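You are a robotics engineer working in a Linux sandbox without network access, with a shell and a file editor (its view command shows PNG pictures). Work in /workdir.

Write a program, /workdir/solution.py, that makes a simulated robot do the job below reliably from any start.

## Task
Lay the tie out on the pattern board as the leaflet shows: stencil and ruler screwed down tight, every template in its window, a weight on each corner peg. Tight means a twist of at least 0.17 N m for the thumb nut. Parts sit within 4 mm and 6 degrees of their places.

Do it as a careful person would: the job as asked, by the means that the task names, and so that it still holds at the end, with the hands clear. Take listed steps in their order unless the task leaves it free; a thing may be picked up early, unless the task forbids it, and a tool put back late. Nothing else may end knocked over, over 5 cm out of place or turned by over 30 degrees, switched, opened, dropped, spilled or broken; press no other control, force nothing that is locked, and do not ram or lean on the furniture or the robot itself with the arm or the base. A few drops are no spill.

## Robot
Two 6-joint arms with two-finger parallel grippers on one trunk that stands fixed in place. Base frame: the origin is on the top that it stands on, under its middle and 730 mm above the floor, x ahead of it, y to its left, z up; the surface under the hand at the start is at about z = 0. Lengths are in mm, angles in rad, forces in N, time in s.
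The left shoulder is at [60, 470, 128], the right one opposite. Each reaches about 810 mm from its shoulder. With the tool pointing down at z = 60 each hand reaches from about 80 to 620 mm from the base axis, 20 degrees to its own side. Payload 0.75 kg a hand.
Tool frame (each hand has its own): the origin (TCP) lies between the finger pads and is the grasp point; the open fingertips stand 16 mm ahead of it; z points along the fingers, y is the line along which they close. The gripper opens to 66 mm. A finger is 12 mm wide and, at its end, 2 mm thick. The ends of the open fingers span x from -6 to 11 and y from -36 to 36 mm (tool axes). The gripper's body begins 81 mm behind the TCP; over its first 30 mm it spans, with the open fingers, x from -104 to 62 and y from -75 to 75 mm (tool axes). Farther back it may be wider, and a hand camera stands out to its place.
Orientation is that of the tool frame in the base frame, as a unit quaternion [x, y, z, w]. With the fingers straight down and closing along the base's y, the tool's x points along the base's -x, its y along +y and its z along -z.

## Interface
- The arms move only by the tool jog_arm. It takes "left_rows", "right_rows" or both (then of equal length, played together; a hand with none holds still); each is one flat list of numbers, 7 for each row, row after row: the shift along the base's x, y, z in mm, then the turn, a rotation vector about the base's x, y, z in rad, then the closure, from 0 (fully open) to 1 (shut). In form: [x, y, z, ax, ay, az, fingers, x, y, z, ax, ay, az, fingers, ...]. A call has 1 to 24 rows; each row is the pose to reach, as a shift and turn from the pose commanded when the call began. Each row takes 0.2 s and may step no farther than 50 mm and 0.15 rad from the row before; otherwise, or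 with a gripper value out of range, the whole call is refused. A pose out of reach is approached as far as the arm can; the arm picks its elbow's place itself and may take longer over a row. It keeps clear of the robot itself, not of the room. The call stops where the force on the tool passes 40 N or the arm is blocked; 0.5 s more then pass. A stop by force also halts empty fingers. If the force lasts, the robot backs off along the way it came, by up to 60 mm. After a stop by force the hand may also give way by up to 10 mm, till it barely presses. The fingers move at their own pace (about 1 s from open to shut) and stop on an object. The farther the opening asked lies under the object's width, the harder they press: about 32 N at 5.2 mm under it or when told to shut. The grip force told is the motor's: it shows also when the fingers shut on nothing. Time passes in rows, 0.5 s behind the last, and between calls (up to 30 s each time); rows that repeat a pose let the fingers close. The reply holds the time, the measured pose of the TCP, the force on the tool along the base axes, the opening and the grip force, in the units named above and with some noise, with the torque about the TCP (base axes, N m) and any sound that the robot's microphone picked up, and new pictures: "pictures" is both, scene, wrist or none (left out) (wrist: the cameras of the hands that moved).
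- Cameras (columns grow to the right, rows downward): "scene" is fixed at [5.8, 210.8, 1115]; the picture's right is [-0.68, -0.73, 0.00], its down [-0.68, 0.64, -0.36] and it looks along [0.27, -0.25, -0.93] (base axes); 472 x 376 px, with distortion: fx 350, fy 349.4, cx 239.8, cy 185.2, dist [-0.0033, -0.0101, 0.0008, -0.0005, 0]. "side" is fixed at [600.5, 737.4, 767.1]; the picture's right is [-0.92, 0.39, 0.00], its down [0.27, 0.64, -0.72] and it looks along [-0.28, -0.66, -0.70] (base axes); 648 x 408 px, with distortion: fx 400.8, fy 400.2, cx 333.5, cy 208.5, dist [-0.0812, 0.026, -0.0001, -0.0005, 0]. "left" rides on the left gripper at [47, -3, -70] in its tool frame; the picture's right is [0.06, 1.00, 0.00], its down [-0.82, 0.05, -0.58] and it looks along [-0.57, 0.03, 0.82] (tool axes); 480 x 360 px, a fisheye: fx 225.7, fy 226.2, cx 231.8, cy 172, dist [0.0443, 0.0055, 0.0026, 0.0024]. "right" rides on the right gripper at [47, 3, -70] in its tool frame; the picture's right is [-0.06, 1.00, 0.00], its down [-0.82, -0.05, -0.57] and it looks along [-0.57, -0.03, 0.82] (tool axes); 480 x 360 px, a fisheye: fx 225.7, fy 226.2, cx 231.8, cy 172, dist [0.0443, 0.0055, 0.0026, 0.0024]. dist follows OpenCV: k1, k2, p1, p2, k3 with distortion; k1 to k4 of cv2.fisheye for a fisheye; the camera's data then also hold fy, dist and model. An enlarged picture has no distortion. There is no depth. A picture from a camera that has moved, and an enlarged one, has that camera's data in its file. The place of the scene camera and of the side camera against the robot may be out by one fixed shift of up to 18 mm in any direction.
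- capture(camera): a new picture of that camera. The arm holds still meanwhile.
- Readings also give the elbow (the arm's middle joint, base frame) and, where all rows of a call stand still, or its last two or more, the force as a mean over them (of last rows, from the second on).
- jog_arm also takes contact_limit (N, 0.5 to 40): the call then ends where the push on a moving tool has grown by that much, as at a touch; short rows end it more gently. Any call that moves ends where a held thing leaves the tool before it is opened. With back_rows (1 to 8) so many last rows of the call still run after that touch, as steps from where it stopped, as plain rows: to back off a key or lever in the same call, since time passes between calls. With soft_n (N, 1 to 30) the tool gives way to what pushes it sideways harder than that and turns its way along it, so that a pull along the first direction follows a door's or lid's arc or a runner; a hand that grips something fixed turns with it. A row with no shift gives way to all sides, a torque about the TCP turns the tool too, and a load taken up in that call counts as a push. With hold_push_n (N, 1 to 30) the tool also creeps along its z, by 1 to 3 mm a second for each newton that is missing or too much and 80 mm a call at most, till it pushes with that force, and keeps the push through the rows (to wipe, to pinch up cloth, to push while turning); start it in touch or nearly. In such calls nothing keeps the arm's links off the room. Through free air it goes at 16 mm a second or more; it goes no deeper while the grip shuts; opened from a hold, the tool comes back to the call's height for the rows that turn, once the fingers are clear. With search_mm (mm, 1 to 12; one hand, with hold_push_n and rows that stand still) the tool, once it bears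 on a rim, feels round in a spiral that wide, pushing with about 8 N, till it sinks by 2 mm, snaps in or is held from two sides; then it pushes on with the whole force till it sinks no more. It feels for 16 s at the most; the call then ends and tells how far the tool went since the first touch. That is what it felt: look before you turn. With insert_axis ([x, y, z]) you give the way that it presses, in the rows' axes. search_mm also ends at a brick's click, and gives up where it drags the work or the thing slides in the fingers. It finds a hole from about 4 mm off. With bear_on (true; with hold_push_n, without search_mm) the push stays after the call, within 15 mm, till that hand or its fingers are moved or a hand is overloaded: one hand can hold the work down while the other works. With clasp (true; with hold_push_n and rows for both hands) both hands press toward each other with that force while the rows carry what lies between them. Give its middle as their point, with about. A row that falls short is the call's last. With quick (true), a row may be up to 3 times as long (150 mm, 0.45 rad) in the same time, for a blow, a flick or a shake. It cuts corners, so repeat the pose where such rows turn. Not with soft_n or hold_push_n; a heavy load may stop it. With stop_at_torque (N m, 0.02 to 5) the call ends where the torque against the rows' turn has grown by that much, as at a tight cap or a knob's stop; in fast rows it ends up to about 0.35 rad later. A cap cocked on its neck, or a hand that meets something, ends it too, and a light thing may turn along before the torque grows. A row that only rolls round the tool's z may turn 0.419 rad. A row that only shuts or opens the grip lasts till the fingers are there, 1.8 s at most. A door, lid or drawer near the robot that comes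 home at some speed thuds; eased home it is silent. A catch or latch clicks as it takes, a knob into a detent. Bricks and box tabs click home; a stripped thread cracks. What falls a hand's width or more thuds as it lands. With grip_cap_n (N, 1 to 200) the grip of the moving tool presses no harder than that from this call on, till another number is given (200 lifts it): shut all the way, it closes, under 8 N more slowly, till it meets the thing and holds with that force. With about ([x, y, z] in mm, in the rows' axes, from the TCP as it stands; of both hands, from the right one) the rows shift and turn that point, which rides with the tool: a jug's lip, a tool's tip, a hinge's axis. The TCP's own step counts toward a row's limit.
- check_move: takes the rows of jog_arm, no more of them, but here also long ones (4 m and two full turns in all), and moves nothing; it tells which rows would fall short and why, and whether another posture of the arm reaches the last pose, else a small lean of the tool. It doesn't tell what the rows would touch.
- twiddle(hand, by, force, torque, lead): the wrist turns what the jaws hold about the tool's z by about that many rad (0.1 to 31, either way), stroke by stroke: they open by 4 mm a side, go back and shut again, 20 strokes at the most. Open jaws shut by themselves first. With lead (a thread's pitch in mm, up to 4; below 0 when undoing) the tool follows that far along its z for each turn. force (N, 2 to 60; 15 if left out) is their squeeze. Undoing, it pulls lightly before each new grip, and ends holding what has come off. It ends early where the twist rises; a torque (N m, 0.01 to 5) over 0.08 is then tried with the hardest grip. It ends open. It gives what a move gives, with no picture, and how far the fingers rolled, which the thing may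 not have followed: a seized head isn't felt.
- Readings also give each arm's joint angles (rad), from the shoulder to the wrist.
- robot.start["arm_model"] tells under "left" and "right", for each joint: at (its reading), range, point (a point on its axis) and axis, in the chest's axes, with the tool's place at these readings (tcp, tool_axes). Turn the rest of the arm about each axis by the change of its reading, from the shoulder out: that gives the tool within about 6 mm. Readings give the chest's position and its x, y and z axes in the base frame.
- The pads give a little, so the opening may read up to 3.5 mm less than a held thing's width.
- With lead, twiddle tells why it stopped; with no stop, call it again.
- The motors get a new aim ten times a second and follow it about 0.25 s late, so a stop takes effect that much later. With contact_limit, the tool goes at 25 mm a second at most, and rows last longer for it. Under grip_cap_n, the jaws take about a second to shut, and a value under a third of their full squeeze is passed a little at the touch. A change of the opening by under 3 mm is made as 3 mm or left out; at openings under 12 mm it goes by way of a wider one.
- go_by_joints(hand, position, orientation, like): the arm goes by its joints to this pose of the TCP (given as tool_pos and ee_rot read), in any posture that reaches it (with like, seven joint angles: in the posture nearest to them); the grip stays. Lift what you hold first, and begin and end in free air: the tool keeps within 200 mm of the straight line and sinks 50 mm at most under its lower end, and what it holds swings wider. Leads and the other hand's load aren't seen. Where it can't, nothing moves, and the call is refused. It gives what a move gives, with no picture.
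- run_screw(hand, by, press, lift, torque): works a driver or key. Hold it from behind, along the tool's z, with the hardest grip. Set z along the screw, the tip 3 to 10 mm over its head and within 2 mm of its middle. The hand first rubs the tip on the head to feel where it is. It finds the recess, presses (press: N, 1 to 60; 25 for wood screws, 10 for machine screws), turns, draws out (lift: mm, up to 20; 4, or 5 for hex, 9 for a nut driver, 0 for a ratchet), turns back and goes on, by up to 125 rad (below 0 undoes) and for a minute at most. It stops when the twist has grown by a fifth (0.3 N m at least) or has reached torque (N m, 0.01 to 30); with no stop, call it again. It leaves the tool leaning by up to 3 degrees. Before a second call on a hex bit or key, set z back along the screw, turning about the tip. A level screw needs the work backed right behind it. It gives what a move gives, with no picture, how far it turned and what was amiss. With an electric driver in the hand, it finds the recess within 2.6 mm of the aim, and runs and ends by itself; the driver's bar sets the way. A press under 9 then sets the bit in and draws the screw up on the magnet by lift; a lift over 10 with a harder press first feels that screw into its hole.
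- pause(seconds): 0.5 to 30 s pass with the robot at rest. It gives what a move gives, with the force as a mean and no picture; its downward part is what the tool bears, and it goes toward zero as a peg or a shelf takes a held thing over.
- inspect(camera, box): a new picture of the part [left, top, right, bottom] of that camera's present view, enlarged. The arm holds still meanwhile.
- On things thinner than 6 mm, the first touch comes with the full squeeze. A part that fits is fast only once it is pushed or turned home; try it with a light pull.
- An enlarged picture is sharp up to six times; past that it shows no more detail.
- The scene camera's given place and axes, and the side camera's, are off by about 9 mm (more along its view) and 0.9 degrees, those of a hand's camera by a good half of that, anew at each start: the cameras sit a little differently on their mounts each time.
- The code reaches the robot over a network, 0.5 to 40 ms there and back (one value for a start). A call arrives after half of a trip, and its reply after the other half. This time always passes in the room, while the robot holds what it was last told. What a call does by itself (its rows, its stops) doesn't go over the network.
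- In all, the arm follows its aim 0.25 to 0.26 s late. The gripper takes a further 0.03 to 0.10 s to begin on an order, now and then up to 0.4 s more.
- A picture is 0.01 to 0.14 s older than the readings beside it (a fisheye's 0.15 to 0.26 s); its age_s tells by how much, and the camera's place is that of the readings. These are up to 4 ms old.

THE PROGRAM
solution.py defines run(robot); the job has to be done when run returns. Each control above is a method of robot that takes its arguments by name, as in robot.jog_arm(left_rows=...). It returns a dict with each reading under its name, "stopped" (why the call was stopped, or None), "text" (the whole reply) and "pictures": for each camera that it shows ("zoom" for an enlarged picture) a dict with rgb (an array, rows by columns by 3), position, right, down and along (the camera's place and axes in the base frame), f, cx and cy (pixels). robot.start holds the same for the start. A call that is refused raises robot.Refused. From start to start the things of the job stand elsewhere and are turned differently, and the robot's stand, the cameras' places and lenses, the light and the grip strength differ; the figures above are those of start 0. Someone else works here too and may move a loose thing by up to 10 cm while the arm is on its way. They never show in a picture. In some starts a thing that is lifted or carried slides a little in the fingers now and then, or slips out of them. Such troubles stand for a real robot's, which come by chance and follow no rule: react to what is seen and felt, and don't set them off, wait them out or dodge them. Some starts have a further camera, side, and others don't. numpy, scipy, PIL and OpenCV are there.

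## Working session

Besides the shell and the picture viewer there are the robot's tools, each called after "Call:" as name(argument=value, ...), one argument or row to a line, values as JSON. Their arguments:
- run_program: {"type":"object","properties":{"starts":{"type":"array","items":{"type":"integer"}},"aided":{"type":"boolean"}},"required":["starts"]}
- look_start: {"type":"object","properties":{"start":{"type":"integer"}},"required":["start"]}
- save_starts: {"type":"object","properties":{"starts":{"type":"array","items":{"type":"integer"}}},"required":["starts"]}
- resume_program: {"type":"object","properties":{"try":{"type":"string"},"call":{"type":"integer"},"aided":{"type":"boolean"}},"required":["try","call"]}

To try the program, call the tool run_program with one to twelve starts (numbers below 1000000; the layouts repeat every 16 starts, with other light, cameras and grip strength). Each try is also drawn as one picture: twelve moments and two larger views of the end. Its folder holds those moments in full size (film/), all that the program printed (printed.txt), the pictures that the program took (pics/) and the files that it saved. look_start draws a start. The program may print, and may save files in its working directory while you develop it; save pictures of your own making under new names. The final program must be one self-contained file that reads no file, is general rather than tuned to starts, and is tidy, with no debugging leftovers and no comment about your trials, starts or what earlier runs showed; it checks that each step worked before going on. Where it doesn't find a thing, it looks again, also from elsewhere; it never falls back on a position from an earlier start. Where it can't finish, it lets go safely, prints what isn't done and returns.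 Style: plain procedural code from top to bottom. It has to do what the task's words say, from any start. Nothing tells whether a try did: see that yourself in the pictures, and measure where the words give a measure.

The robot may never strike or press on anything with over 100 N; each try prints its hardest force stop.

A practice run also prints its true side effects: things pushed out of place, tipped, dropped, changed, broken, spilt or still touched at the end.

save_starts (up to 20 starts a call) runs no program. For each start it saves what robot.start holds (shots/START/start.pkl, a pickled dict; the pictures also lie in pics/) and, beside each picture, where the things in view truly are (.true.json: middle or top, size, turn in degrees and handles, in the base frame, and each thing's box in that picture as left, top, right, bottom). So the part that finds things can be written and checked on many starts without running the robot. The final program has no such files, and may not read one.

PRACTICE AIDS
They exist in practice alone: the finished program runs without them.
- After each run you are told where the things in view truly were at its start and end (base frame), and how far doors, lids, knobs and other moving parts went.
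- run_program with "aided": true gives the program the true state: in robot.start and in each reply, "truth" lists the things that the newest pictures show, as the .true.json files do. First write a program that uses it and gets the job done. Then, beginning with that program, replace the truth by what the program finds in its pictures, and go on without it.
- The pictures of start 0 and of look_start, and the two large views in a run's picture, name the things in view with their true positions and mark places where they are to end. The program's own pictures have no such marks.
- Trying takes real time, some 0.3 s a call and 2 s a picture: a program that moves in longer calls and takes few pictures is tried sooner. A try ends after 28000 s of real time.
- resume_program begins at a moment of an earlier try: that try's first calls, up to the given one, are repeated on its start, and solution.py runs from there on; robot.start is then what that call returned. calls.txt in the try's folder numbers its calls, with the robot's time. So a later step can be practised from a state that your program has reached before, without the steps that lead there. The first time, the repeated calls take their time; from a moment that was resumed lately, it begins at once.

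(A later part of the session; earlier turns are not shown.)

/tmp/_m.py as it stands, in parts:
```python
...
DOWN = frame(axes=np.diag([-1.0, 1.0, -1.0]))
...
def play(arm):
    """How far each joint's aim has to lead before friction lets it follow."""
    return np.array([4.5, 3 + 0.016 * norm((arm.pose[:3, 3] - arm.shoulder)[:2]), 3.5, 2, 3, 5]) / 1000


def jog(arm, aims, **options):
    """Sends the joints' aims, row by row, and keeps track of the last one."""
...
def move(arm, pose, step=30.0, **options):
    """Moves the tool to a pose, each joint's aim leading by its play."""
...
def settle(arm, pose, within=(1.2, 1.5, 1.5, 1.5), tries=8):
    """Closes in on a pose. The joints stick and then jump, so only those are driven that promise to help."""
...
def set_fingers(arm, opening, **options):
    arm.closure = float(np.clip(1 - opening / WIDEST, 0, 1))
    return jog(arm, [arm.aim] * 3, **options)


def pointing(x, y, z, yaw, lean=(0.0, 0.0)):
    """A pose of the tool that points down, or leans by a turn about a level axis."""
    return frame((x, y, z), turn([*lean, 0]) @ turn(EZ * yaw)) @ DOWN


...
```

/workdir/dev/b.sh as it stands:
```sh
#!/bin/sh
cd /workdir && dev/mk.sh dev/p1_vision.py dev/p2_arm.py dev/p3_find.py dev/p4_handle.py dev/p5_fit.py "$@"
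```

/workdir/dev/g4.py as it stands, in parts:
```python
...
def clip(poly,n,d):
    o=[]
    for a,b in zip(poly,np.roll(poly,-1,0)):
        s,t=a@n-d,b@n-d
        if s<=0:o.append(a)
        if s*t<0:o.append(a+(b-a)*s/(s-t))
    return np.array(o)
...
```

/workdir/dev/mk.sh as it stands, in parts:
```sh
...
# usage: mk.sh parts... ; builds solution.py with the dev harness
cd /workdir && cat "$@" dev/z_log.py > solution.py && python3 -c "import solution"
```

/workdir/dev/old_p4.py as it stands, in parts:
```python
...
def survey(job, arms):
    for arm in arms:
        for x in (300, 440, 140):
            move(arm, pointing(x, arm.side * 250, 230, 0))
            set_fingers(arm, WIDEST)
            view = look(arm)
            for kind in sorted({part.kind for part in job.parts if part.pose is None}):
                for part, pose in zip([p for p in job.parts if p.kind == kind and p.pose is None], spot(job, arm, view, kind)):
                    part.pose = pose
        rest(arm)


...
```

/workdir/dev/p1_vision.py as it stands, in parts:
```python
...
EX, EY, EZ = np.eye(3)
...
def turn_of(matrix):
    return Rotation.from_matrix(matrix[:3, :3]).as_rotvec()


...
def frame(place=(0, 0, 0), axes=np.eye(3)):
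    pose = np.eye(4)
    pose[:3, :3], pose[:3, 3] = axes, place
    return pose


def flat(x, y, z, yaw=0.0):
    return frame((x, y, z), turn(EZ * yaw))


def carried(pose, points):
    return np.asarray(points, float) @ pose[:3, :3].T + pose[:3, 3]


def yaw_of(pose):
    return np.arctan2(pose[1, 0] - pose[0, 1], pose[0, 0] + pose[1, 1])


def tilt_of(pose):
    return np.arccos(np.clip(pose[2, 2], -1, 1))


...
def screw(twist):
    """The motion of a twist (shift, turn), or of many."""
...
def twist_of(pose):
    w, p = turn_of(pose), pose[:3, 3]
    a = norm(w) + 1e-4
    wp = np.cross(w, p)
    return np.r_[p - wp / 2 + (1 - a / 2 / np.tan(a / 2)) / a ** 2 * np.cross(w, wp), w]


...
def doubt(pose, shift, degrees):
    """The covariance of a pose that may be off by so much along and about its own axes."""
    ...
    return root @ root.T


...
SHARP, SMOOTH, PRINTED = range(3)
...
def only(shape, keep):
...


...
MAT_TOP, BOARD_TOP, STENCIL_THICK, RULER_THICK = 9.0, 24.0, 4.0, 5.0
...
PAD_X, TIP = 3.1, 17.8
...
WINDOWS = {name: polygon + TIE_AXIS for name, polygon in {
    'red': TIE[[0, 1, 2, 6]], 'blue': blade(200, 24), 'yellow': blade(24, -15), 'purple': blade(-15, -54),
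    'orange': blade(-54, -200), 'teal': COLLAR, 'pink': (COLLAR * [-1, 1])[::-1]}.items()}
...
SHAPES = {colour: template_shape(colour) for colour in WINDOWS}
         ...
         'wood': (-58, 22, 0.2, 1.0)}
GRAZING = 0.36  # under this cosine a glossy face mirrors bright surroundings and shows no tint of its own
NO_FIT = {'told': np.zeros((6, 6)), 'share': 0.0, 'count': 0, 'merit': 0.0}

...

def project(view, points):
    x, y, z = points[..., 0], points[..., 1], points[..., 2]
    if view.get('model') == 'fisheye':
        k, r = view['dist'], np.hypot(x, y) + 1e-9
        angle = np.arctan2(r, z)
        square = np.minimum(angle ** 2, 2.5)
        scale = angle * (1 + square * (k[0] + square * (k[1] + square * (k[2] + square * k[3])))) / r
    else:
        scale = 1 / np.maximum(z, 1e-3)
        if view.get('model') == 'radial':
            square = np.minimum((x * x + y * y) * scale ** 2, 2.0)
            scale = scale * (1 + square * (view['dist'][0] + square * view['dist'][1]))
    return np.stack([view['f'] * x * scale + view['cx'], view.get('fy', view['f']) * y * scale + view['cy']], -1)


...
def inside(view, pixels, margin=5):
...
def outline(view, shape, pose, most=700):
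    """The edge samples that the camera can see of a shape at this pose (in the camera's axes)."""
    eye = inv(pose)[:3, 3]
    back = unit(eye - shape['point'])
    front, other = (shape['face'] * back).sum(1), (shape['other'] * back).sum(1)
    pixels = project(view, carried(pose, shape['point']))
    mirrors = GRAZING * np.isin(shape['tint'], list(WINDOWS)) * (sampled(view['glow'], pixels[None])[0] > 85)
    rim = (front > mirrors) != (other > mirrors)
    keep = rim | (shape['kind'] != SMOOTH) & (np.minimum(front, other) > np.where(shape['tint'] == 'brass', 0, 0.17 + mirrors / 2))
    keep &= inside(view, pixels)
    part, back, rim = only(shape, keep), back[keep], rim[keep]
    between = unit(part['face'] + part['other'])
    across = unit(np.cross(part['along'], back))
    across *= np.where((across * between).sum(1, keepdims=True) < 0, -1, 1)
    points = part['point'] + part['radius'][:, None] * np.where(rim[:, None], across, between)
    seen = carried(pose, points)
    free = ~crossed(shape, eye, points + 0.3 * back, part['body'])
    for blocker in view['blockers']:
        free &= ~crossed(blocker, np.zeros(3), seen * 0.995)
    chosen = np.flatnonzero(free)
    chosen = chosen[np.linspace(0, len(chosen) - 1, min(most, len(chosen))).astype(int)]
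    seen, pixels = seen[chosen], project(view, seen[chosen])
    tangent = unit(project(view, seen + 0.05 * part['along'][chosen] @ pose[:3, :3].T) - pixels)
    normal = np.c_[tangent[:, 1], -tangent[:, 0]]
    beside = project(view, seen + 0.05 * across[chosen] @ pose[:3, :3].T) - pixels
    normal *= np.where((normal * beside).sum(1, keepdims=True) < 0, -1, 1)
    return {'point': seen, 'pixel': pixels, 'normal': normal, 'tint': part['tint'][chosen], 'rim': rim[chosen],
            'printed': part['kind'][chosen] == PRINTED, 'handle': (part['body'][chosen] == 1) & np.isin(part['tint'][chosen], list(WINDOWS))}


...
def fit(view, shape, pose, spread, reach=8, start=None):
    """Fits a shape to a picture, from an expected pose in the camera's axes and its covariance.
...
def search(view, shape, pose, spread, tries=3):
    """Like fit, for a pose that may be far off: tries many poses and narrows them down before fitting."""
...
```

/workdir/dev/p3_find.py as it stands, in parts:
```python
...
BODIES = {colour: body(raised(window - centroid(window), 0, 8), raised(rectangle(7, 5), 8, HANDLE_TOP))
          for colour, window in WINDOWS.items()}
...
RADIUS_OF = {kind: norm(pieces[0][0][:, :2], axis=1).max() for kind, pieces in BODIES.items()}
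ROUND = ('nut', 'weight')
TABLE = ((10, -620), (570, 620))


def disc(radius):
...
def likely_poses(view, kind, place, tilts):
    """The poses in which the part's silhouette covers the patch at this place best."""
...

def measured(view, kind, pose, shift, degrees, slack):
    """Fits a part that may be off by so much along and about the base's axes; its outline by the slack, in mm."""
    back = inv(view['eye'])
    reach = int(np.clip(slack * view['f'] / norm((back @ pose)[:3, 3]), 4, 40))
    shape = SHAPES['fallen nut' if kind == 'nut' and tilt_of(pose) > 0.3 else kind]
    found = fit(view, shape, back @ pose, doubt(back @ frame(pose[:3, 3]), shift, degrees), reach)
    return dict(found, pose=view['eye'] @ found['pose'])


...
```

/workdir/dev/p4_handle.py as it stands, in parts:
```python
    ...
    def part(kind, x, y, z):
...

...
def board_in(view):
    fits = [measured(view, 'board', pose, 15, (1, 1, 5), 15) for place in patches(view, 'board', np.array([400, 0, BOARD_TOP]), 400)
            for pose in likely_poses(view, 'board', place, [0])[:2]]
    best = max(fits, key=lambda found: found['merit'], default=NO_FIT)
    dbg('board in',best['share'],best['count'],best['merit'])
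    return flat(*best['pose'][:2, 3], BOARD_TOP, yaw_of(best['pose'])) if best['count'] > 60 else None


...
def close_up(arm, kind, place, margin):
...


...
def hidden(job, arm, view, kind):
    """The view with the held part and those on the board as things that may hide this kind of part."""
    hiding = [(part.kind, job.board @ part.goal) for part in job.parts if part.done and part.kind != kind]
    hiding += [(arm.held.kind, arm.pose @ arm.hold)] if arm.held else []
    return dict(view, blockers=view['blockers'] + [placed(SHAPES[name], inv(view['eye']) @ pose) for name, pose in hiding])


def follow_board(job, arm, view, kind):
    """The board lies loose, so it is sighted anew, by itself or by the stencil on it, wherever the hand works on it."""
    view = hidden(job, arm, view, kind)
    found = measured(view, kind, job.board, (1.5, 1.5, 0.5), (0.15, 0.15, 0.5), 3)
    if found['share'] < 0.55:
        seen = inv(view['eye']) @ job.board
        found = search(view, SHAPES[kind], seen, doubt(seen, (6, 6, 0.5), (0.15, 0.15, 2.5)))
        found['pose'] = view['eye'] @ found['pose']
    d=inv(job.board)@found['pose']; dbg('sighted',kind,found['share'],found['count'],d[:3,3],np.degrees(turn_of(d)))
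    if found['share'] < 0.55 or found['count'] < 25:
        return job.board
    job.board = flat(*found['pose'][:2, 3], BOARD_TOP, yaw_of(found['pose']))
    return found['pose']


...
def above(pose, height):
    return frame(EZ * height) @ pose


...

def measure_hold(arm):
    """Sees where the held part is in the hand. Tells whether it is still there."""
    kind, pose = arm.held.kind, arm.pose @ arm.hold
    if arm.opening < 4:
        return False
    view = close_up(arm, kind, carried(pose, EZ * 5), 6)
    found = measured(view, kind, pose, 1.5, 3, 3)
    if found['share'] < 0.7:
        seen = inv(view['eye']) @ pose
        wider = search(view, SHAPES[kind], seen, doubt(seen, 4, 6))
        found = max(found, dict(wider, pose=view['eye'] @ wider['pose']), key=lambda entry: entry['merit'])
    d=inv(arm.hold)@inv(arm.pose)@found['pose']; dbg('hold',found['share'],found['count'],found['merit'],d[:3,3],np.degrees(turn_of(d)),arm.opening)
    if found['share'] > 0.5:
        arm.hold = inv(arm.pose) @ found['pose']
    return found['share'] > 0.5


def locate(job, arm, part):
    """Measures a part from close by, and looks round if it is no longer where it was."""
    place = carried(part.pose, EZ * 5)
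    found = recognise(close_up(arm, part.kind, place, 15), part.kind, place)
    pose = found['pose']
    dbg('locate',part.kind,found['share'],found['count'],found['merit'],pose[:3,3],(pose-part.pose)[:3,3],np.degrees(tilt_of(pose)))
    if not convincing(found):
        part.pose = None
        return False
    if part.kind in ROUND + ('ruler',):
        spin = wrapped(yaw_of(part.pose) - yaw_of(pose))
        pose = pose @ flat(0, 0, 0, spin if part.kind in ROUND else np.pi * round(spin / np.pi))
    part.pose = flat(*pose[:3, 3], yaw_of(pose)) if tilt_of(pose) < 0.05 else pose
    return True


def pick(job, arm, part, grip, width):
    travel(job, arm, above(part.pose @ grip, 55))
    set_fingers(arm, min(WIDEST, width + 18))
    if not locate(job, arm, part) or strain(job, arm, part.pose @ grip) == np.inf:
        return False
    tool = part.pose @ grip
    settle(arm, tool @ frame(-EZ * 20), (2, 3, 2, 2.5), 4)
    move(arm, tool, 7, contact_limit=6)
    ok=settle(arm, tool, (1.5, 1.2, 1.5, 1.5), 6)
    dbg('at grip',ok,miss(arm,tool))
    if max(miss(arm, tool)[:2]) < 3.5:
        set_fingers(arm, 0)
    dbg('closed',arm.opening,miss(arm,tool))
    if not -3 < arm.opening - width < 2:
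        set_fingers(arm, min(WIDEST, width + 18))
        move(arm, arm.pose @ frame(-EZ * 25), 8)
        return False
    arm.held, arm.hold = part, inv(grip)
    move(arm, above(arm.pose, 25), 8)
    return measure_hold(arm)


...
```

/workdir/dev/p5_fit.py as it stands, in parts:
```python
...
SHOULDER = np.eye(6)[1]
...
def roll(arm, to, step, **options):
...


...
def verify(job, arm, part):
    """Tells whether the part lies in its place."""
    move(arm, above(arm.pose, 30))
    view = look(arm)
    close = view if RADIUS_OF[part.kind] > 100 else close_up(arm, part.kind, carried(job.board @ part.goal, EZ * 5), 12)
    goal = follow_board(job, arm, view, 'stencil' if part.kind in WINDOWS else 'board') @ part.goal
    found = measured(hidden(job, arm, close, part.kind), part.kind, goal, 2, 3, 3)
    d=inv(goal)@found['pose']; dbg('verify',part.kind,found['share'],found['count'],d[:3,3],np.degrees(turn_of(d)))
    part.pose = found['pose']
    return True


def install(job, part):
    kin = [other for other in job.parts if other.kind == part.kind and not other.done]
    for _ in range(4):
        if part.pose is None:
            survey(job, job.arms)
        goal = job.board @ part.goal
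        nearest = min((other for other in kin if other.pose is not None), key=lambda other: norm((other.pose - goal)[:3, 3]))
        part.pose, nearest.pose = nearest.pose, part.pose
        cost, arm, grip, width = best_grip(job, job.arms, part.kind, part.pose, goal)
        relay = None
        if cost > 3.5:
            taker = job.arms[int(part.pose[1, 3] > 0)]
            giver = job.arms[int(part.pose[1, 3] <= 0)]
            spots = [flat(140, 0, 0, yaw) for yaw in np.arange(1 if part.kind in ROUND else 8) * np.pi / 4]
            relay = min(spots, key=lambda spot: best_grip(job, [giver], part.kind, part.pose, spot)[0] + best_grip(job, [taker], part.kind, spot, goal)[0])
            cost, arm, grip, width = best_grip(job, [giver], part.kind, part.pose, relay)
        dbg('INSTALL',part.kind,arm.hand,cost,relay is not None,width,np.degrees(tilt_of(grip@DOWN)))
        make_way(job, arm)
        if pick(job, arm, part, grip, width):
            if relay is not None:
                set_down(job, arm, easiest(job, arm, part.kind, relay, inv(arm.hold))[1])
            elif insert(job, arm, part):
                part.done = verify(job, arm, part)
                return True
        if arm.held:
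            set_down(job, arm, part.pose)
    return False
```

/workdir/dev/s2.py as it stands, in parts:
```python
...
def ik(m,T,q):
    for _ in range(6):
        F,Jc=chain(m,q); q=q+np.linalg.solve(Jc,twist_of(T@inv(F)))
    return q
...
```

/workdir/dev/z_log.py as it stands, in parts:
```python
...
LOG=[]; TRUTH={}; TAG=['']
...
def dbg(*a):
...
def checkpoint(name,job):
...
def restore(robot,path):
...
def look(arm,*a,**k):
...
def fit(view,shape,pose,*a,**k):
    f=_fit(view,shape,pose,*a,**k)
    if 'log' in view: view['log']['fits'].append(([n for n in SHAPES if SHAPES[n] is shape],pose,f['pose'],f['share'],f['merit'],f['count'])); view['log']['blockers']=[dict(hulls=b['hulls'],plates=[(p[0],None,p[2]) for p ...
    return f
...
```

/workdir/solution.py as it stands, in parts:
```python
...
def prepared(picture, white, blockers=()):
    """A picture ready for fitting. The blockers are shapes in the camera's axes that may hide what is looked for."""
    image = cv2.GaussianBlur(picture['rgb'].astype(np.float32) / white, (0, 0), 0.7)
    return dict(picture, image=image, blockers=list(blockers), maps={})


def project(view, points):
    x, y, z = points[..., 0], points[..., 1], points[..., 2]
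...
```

View /workdir/v/a1.png

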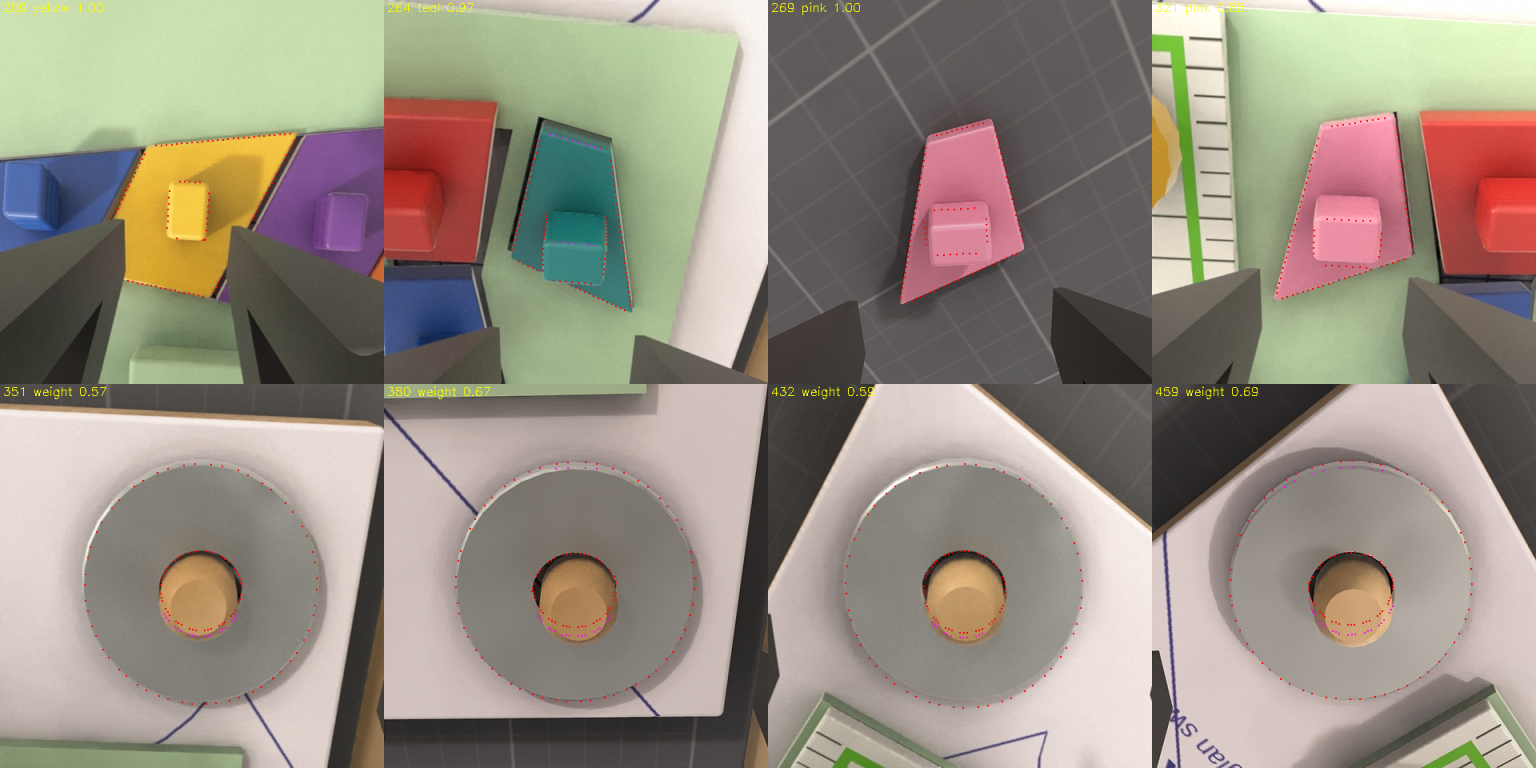

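```bash
cd /workdir && python3 - <<'E'
s=open('dev/p1_vision.py').read()
old=s[s.index("    pixels = project(view, carried(pose, shape['point']))\n    mirrors"):s.index("    part, back, rim = only(shape, keep)")]
new='''    grazing = shape.get('grazing', 0.0)
    rim = (front > grazing) != (other > grazing)
    keep = rim | (shape['kind'] != SMOOTH) & (np.minimum(front, other) > np.where(shape['tint'] == 'brass', 0, 0.17))
    keep &= inside(view, project(view, carried(pose, shape['point'])))
'''
s=s.replace(old,new)
i=s.index("    glow = "); j=s.index("def project")
s=s[:i]+"    return dict(picture, image=image, blockers=list(blockers), maps={})\n\n\n"+s[j:]
s=s.replace("GRAZING = 0.36  # under this cosine a glossy face mirrors bright surroundings and shows no tint of its own\n","")
open('dev/p1_vision.py','w').write(s)

s=open('dev/p3_find.py').read()
s=s[:s.index("def measured(")]+'''def measured(view, kind, pose, shift, degrees, slack=None):
    """Fits a part that may be off by so much along and about the base's axes; its outline by the slack, if that is known."""
    back = inv(view['eye'])
    shape = SHAPES['fallen nut' if kind == 'nut' and tilt_of(pose) > 0.3 else kind]
    if kind in WINDOWS and abs(pose[2, 3] - MAT_TOP) > 7:
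        shape = dict(shape, grazing=GRAZING)
    spread = doubt(back @ frame(pose[:3, 3]), shift, degrees)
    if slack is None:
        found = search(view, shape, back @ pose, spread)
    else:
        found = fit(view, shape, back @ pose, spread, int(np.clip(slack * view['f'] / norm((back @ pose)[:3, 3]), 4, 40)))
    return dict(found, pose=view['eye'] @ found['pose'])


def likelier(plain, other):
    """One picture tells little of depth and tilt, so a fit in which they are free has to be clearly better."""
    return other if other['merit'] > 1.35 * plain['merit'] else plain


def best_of(fits):
    return max(fits, key=lambda found: found['merit'], default=NO_FIT)


def lowest(kind, pose):
    return min(carried(pose, corners)[:, 2].min() for corners, full in BODIES[kind])


def recognise(view, kind, place):
    """The best fit of a part to the patch at this place, lying flat or tilted on what may be under it."""
    def fits(tilts, count, levels, shift, degrees):
        for pose in likely_poses(view, kind, place, tilts)[:count]:
            ray = pose[:3, 3] - view['eye'][:3, 3]
            for level in levels:
                lying = frame(ray * (level - lowest(kind, pose)) / ray[2]) @ pose
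                yield measured(view, kind, lying, (4, 4, shift), (degrees, degrees, 8), 3 + RADIUS_OF[kind] / 20)

    levels = BOARD_TOP + np.array([0, 4, 9]) if place[2] > 26 else [0, MAT_TOP] + [REST_TOP] * (kind in ('ruler', 'weight'))
    level = best_of(fits([0], 2, levels, 0.15, 0.1))
    if kind == 'nut':
        return likelier(level, best_of(f for tilts in ([50], [90], [135, 180]) for f in fits(tilts, 2, levels, 0.7, 12)))
    return likelier(level, best_of(fits([14, 30], 5, levels[:2], 4, 12) if RADIUS_OF[kind] < 100 else fits([0], 2, levels, 5, 4)))
'''
s=s.replace("ROUND = ('nut', 'weight')\n","ROUND = ('nut', 'weight')\nGRAZING = 0.36  # off the dark mat, a template's face seen at a lesser cosine mirrors its surroundings\nREST_TOP = 17.0\n")
open('dev/p3_find.py','w').write(s)

s=open('dev/z_log.py').read()
s=s.replace("if SHAPES[n] is shape]","if SHAPES[n]['point'] is shape['point']]")
open('dev/z_log.py','w').write(s)

s=open('dev/p4_handle.py').read()
s=s.replace("""    best = max(fits, key=lambda found: found['merit'], default=NO_FIT)
""","    best = best_of(fits)\n")
s=s.replace("""        seen = inv(view['eye']) @ job.board
        found = search(view, SHAPES[kind], seen, doubt(seen, (6, 6, 0.5), (0.15, 0.15, 2.5)))
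        found['pose'] = view['eye'] @ found['pose']
""","""        found = measured(view, kind, job.board, (6, 6, 0.5), (0.15, 0.15, 2.5))
""")
s=s.replace("""    hiding = [(part.kind, job.board @ part.goal) for part in job.parts if part.done and part.kind != kind]
""","""    hiding = [(part.kind, job.board @ part.goal) for part in job.parts if part.done and part.kind != kind]
    hiding += [('board', job.board)] * (kind != 'board')
""")
old=s[s.index("def measure_hold"):s.index("def locate")]
new='''def measure_hold(arm):
    """Sees where the held part is in the hand, in which it may have slid. Tells whether it is still there."""
    kind, pose = arm.held.kind, arm.pose @ arm.hold
    if arm.opening < 4:
        return False
    view = close_up(arm, kind, carried(pose, EZ * 5), 8)
    a = measured(view, kind, pose, (1.5, 1.5, 0.1), (0.1, 0.1, 1.5), 2.5); b = measured(view, kind, pose, 3, 5)
    found = likelier(a, b)
    for f in (a,b): d=inv(arm.hold)@inv(arm.pose)@f['pose']; dbg('hold',f is found,f['share'],f['count'],f['merit'],d[:3,3],np.degrees(turn_of(d)))
    if found['share'] > 0.5:
        arm.hold = inv(arm.pose) @ found['pose']
    return found['share'] > 0.5


'''
s=s.replace(old,new)
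s=s.replace("""    part.pose = flat(*pose[:3, 3], yaw_of(pose)) if tilt_of(pose) < 0.05 else pose
""","    part.pose = pose\n")
s=s.replace("""    arm.held, arm.hold = part, inv(grip)
    move(arm, above(arm.pose, 25), 8)
    return measure_hold(arm)
""","""    left_over = twist_of(inv(arm.pose) @ tool) * [1, 0, 1, 0, 1, 0]
    arm.held, arm.hold = part, screw(left_over) @ inv(grip)
    move(arm, above(arm.pose, 25), 8)
    return arm.opening > 4
""")
open('dev/p4_handle.py','w').write(s)

s=open('dev/p5_fit.py').read()
old=s[s.index("    found = measured(hidden(job, arm, close"):s.index("def install")]
new='''    close = hidden(job, arm, close, part.kind)
    seated = measured(close, part.kind, goal, (0.8, 0.8, 0.1), (0.1, 0.1, 1), 2); b=measured(close, part.kind, goal, 2, 4, 3)
    found = likelier(seated, b)
    for f in (seated,b): d=inv(goal)@f['pose']; dbg('verify',part.kind,f is found,f['share'],f['count'],f['merit'],d[:3,3],np.degrees(turn_of(d)))
    part.pose = found['pose']
    return found is seated and found['share'] > 0.6 and norm((part.pose - goal)[:3, 3]) < 2.5


'''
s=s.replace(old,new)
s=s.replace("""                part.done = verify(job, arm, part)
                return True
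""","""                part.done = verify(job, arm, part)
                if part.done:
                    return True
""").replace("for _ in range(4):\n        if part.pose","for _ in range(6):\n        if part.pose")
open('dev/p5_fit.py','w').write(s)
E
cat > dev/e13.py <<'E'

def screw_down(job, arm, part, goal):
    h=arm.hand
    def say(w,r): dbg(w,(arm.pose-goal)[:3,3]-EZ*TIP,np.degrees(tilt_of(arm.pose@DOWN)),arm.angles[5],arm.opening,r[h+'_wrist_torque'][2],r[h+'_ft_force'][2],(r['stopped'] or '')[:30],r.get('sound') or '')
    width = arm.opening; z=(arm.pose@arm.hold-goal)[2,3]
    def regrip(at,cap):
        nonlocal goal,z
        jog(arm, [arm.angles - SHOULDER * play(arm) / 2] * 2)
        set_fingers(arm, width + 13)
        r = roll(arm, at, 0.4); say('  back',r)
        found = measured(look(arm, carried(goal, EZ * (z+15)), 22), 'nut', above(goal, z-0.8), (1.5,1.5,1.5), (0.1,0.1,9), 3)
        tr=[t for t in TRUTH['now'] if t['name']=='thumb nut' and t['centre'][0]>280 and abs(t['centre'][1]-goal[1,3])<40]
        dbg('  nut',found['share'],(found['pose']-goal)[:3,3],[(t['centre'],t['yaw'],t['foot_top_z']) for t in tr])
        if found['share']>0.6: z=found['pose'][2,3]-goal[2,3]; goal=frame((*found['pose'][:2,3],goal[2,3]))
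        here = pointing(*goal[:2,3], goal[2,3] + 5 + TIP, yaw_of(arm.pose @ DOWN))
        n=len(LOG); settle(arm, here, (1.2, 1.5, 9, 1.5), 5)
        r = set_fingers(arm, 0, grip_cap_n=cap); say('  shut %d'%(len(LOG)-n),r)
    arm.held=None
    for stroke in range(14):
        r = roll(arm, -2.7, 0.4, stop_at_torque=0.1); say('stroke',r)
        if r['stopped']:
            break
        regrip(2.7,10)
    for k in range(2):
        regrip(1.5,200)
        for j in range(22):
            r=roll(arm, arm.aim[5]-0.04*(1+j//8), 0.1); dbg('   q6 %.3f %.3f'%(arm.aim[5],arm.angles[5]),r[h+'_wrist_torque'][2],arm.opening,(arm.pose-goal)[:3,3],r.get('sound') or '')
            if r[h+'_wrist_torque'][2]>0.35+0.4*k: break
    regrip(1.5,200)
    arm.held=part; arm.hold=inv(arm.pose)@goal
def run(robot):
    if robot.start['time_s']<600:
        job=restore(robot,'017*/cp_p2')
        install(job,job.parts[2])
        return
    job=restore(robot,'017*/cp_end')
    a=job.arms[1]; follow_board(job,a,look(a),'stencil')
    for k in range(4,11):
        checkpoint('p%d'%k,job)
        if not install(job,job.parts[k]): break
    checkpoint('end',job)
E
dev/b.sh dev/e13.py && echo ok
```

```text
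ok
```

Call:
resume_program(
  try="017_start3",
  call=346,
  aided=true,
)

```text
start 3: the program ran to its end; ended at 636 s after 172 calls; force stops 0; side effects: none; picture: runs/020_start3/film.png
truly, at the start (base frame, mm): pattern board middle [394.0, -26.0, 28.0], turned -90.0 degrees; tie stencil middle [330.0, 355.0, 21.0], turned -19.0 degrees; guide ruler middle [229.0, -25.0, 20.0], turned -90.0 degrees; knot template middle [307.0, -359.0, 21.0], turned 2.0 degrees; upper blade template middle [469.0, -330.0, 21.0], turned -165.0 degrees; middle blade template middle [369.0, -450.0, 21.0], turned 17.0 degrees; lower blade template middle [307.0, -275.0, 21.0], turned -100.0 degrees; tip template middle [487.0, -428.0, 21.0], turned 170.0 degrees; collar template middle [387.0, -353.0, 21.0], turned -28.0 degrees; collar template middle [387.0, -281.0, 21.0], turned -75.0 degrees; pattern weight middle [228.0, 160.0, 20.0], turned -90.0 degrees; pattern weight middle [225.0, -210.0, 20.0], turned -90.0 degrees; pattern weight middle [225.0, -300.0, 20.0], turned -90.0 degrees; pattern weight middle [224.0, -390.0, 20.0], turned -90.0 degrees; thumb nut middle [80.0, 249.0, 8.0], turned 140.0 degrees; thumb nut middle [125.0, 155.0, 8.0], turned -111.0 degrees
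truly, at the end (base frame, mm): pattern board middle [384.0, -14.0, 28.0], turned -90.0 degrees; tie stencil middle [383.0, -14.0, 37.0], turned -90.0 degrees; guide ruler middle [321.0, -14.0, 31.0], turned -89.0 degrees; knot template middle [307.0, -359.0, 21.0], turned 2.0 degrees; upper blade template middle [469.0, -330.0, 21.0], turned -165.0 degrees; middle blade template middle [369.0, -451.0, 21.0], turned 17.0 degrees; lower blade template middle [307.0, -276.0, 21.0], turned -100.0 degrees; tip template middle [487.0, -429.0, 21.0], turned 170.0 degrees; collar template middle [388.0, -353.0, 21.0], turned -28.0 degrees; collar template middle [388.0, -281.0, 21.0], turned -75.0 degrees; pattern weight middle [228.0, 160.0, 20.0], turned -90.0 degrees; pattern weight middle [226.0, -210.0, 20.0], turned -90.0 degrees; pattern weight middle [225.0, -300.0, 20.0], turned -90.0 degrees; pattern weight middle [224.0, -390.0, 20.0], turned -90.0 degrees; thumb nut middle [80.0, 249.0, 8.0], turned 140.0 degrees; thumb nut middle [320.0, 81.0, 41.0], turned 152.0 degrees
7 0.2 23.8 [-1.88  0.2  24.46] 
[119]    q6 0.567 0.559 0.11 23.4 [-2.25  1.04 24.59] 
[120]    q6 0.447 0.430 0.16 23.1 [-3.53  2.27 24.61] 
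[121]    q6 0.327 0.311 0.04 22.4 [-3.99  3.52 24.65] 
[122]    q6 0.207 0.195 0.23 21.8 [-4.58  4.74 24.76] 
[123]    q6 0.087 0.072 0.03 20.5 [-4.64  6.26 24.83] 
[124]    q6 -0.033 -0.045 0.09 19.1 [-4.62  7.6  24.97] 
[125]    q6 -0.153 -0.173 0.03 17.2 [-3.43  9.94 25.03] 
  [126] STOPPED stopped in row 2 (left hand): the held thing left the tool; the commanded pose is now the measured one
[128]   back [-21.09   6.25  12.08] 6.84 1.51 36.6 -0.13 0.0  
[129]   nut 0.98 [-0.88 -0.15  2.5 ] [([318.0, 83.0, 41.0], 154.0, [34.0, 49.0])]
[133]   shut 4 [ 0.76 -0.38  5.66] 1.19 1.53 23.8 0.11 1.1  
[134]    q6 1.485 1.504 0.27 23.8 [ 0.65 -0.38 23.54] 
[135]    q6 1.445 1.461 0.22 23.8 [ 0.39 -0.39 23.58] 
[136]    q6 1.405 1.418 0.26 23.8 [ 0.08 -0.49 23.46] 
[137]    q6 1.365 1.381 0.2 23.8 [-0.35 -0.48 23.52] 
[138]    q6 1.325 1.332 0.2 24.1 [-0.56 -0.26 23.6 ] 
[139]    q6 1.285 1.294 0.12 23.8 [-0.96 -0.24 23.58] 
[140]    q6 1.245 1.253 0.11 23.8 [-1.65 -0.14 23.49] 
[141]    q6 1.205 1.209 0.12 23.4 [-2.17 -0.13 23.45] 
[142]    q6 1.125 1.134 0.2 23.4 [-2.76 -0.51 23.44] 
[143]    q6 1.045 1.046 0.11 23.1 [-3.83  0.21 23.46] 
[144]    q6 0.965 0.969 0.15 22.4 [-4.71  0.61 23.37] 
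[145]    q6 0.885 0.886 0.05 21.8 [-5.58  1.24 23.38] 
[146]    q6 0.805 0.804 0.09 21.1 [-6.57  1.96 23.39] 
[147]    q6 0.725 0.729 0.13 20.5 [-7.04  2.86 23.53] 
[148]    q6 0.645 0.648 0.16 19.5 [-7.61  3.69 23.55] 
[149]    q6 0.565 0.572 0.23 18.8 [-8.3   4.61 23.37] 
[150]    q6 0.445 0.452 0.26 17.2 [-8.3   5.85 23.87] 
[151]    q6 0.325 0.325 0.16 14.5 [-7.97  7.67 23.95] 
[152]    q6 0.205 0.205 0.16 11.6 [-7.17  9.4  24.19] 
[153]    q6 0.085 0.084 0.07 7.6 [-6.2  10.64 24.49] 
  [154] STOPPED stopped in row 2 (left hand): the held thing left the tool; the commanded pose is now the measured one
[154]    q6 -0.044 -0.044 -0.03 0.0 [-4.94 11.05 25.07] 
[155]    q6 -0.164 -0.162 0.03 0.0 [-6.26 10.68 24.81] 
[158]   back [-19.25   5.58   8.52] 5.07 1.5 37.0 -0.13 -1.4  
[159]   nut 0.93 [ 2.54 -1.72  2.35] [([320.0, 81.0, 41.0], 152.0, [34.0, 49.0])]
[166]   shut 7 [-0.88 -2.44  5.32] 0.68 1.49 23.8 0.04 -0.4  
[172] sighted board 0.86 171 [-10.01  12.22  -0.08] [-0.14  0.16  0.68]
[172] verify nut True 0.74 50 0.4 [0.43 0.55 0.08] [ 0.03 -0.02  0.03]
[172] verify nut False 0.97 64 0.53 [-0.69 -0.51  3.05] [-2.12 -0.07  2.17]
```

Call:
resume_program(
  try="017_start3",
  call=443,
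  aided=true,
)

```text
start 3: the program ran to its end; ended at 1756 s after 391 calls; force stops 0; side effects: none; picture: runs/021_start3/film.png
truly, at the start (base frame, mm): pattern board middle [394.0, -26.0, 28.0], turned -90.0 degrees; tie stencil middle [330.0, 355.0, 21.0], turned -19.0 degrees; guide ruler middle [229.0, -25.0, 20.0], turned -90.0 degrees; knot template middle [307.0, -359.0, 21.0], turned 2.0 degrees; upper blade template middle [469.0, -330.0, 21.0], turned -165.0 degrees; middle blade template middle [369.0, -450.0, 21.0], turned 17.0 degrees; lower blade template middle [307.0, -275.0, 21.0], turned -100.0 degrees; tip template middle [487.0, -428.0, 21.0], turned 170.0 degrees; collar template middle [387.0, -353.0, 21.0], turned -28.0 degrees; collar template middle [387.0, -281.0, 21.0], turned -75.0 degrees; pattern weight middle [228.0, 160.0, 20.0], turned -90.0 degrees; pattern weight middle [225.0, -210.0, 20.0], turned -90.0 degrees; pattern weight middle [225.0, -300.0, 20.0], turned -90.0 degrees; pattern weight middle [224.0, -390.0, 20.0], turned -90.0 degrees; thumb nut middle [80.0, 249.0, 8.0], turned 140.0 degrees; thumb nut middle [125.0, 155.0, 8.0], turned -111.0 degrees
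truly, at the end (base frame, mm): pattern board middle [393.0, -27.0, 28.0], turned -91.0 degrees; tie stencil middle [392.0, -28.0, 37.0], turned -91.0 degrees; guide ruler middle [329.0, -27.0, 31.0], turned -91.0 degrees; knot template middle [415.0, 54.0, 37.0], turned -91.0 degrees; upper blade template middle [417.0, 11.0, 37.0], turned -91.0 degrees; middle blade template middle [417.0, -28.0, 37.0], turned -91.0 degrees; lower blade template middle [415.0, -66.0, 37.0], turned -91.0 degrees; tip template middle [413.0, -101.0, 37.0], turned -91.0 degrees; collar template middle [378.0, 53.0, 37.0], turned -91.0 degrees; collar template middle [451.0, 53.0, 37.0], turned -91.0 degrees; pattern weight middle [228.0, 160.0, 20.0], turned -90.0 degrees; pattern weight middle [226.0, -210.0, 20.0], turned -90.0 degrees; pattern weight middle [225.0, -300.0, 20.0], turned -90.0 degrees; pattern weight middle [224.0, -390.0, 20.0], turned -90.0 degrees; thumb nut middle [331.0, 69.0, 41.0], turned 12.0 degrees; thumb nut middle [329.0, -121.0, 41.0], turned 100.0 degrees
143 [0.01 0.43 0.18] [-0.03  0.03  0.22]
[269] verify yellow True 1.0 78 0.67 [-0.1  -1.81 -0.01] [ 0.03  0.02 -0.57]
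[269] verify yellow False 1.0 78 0.68 [-0.12 -1.78  0.02] [ 0.38  0.3  -0.57]
checkpoint p9 712
[269] INSTALL teal right 0.51 True 10 0.0
[275] locate teal 1.0 112 0.57 [ 395.6  -273.27    8.98] [0.06 0.23 0.41] 0.1
[277] at grip True [0.38 0.29 0.05 0.07]
[278] closed 8.9 [0.4  1.09 0.17 0.15]
[284] set down [-0.02  0.05  1.1 ]
[287] INSTALL teal left 0.85 False 14 11.46
[295] locate teal 1.0 82 0.57 [142.09  -2.62  -0.07] [ 1.77 -2.01 -1.25] 0.04
[299] at grip True [0.28 0.44 0.01 0.41]
[300] closed 12.9 [1.47 0.18 0.23 0.82]
[306] hold True 0.92 54 0.47 [ 0.24  1.01 -0.13] [-0.05  0.01  0.67]
[306] hold False 0.98 59 0.59 [ 0.31  0.8  -1.81] [ 3.52 -0.28  0.02]
[306] sighted stencil 0.9 106 [-1.    1.   -0.97] [ 0.01  0.11 -0.7 ]
[313] tap 2 [ 1.12 -0.91  9.19 -0.34 -0.8  -0.04] [-1.09 -0.15 -0.16  0.06 -0.05 -0.01] -2.9:1.5 -5.8:0.7 -7.3:1.5 -9.4:3.6
[319] sighted stencil 0.73 199 [-0.24  0.28 -0.52] [-0.05  0.01  0.05]
[319] verify teal True 0.81 60 0.44 [-0.16  0.49  0.06] [-0.02 -0.    0.07]
[319] verify teal False 0.99 75 0.51 [-0.47  1.62  1.8 ] [-1.5   0.33 -0.01]
checkpoint p10 762
[319] INSTALL pink right 0.52 True 14 0.0
[324] locate pink 1.0 104 0.64 [ 397.88 -346.16    8.9 ] [ 0.29 -0.81  0.05] 0.04
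[327] at grip True [1.42 0.38 0.09 0.1 ]
[328] closed 12.9 [0.64 0.34 0.09 0.12]
[334] set down [1.78 1.13 0.67]
[337] INSTALL pink left 0.23 False 14 0.0
[345] locate pink 0.99 82 0.44 [144.07  -0.9    0.2 ] [ 2.18 -0.56 -0.41] 0.03
[349] at grip True [1.12 0.   0.29 0.44]
[350] closed 12.9 [0.03 0.07 0.29 0.22]
[356] hold True 0.76 35 0.46 [0.38 0.82 0.17] [-0.08  0.    0.67]
[356] hold False 0.98 45 0.5 [0.4  1.97 2.79] [-1.54 -3.59  0.48]
[356] sighted stencil 0.88 117 [-0.03 -0.64  0.11] [-0.08 -0.03  0.11]
[366] tap 4 [ 0.05 -0.36 10.78  0.25  0.49 -0.05] [-1.13  1.05  3.71  0.99  1.06 -0.24] -2.6:0.2 -3.4:-0.1 -7.0:0.4 -7.1:3.2 -7.1:7.4
[375] tap 3 [ 0.25 -0.5  10.98 -0.5  -0.21 -0.13] [-0.87  0.99  3.63  0.22  0.18 -0.  ] -2.0:1.8 -7.4:1.4 -7.4:2.9 -7.4:7.8
[385] tap 3 [-0.3  -0.13 10.65 -0.18 -0.07  0.05] [-0.14  0.82 -0.12  0.46  0.26  0.15] -0.5:0.9 -6.4:0.3 -7.1:2.0 -7.5:2.7 -10.8:2.3
[391] sighted stencil 0.76 169 [0.04 0.58 0.11] [-0.04 -0.03 -0.03]
[391] verify pink True 0.96 80 0.63 [ 0.4  -0.11  0.13] [-0.08  0.   -0.06]
[391] verify pink False 1.0 83 0.7 [ 0.43 -0.3   0.06] [-2.41 -0.15 -0.16]
checkpoint end 834
```

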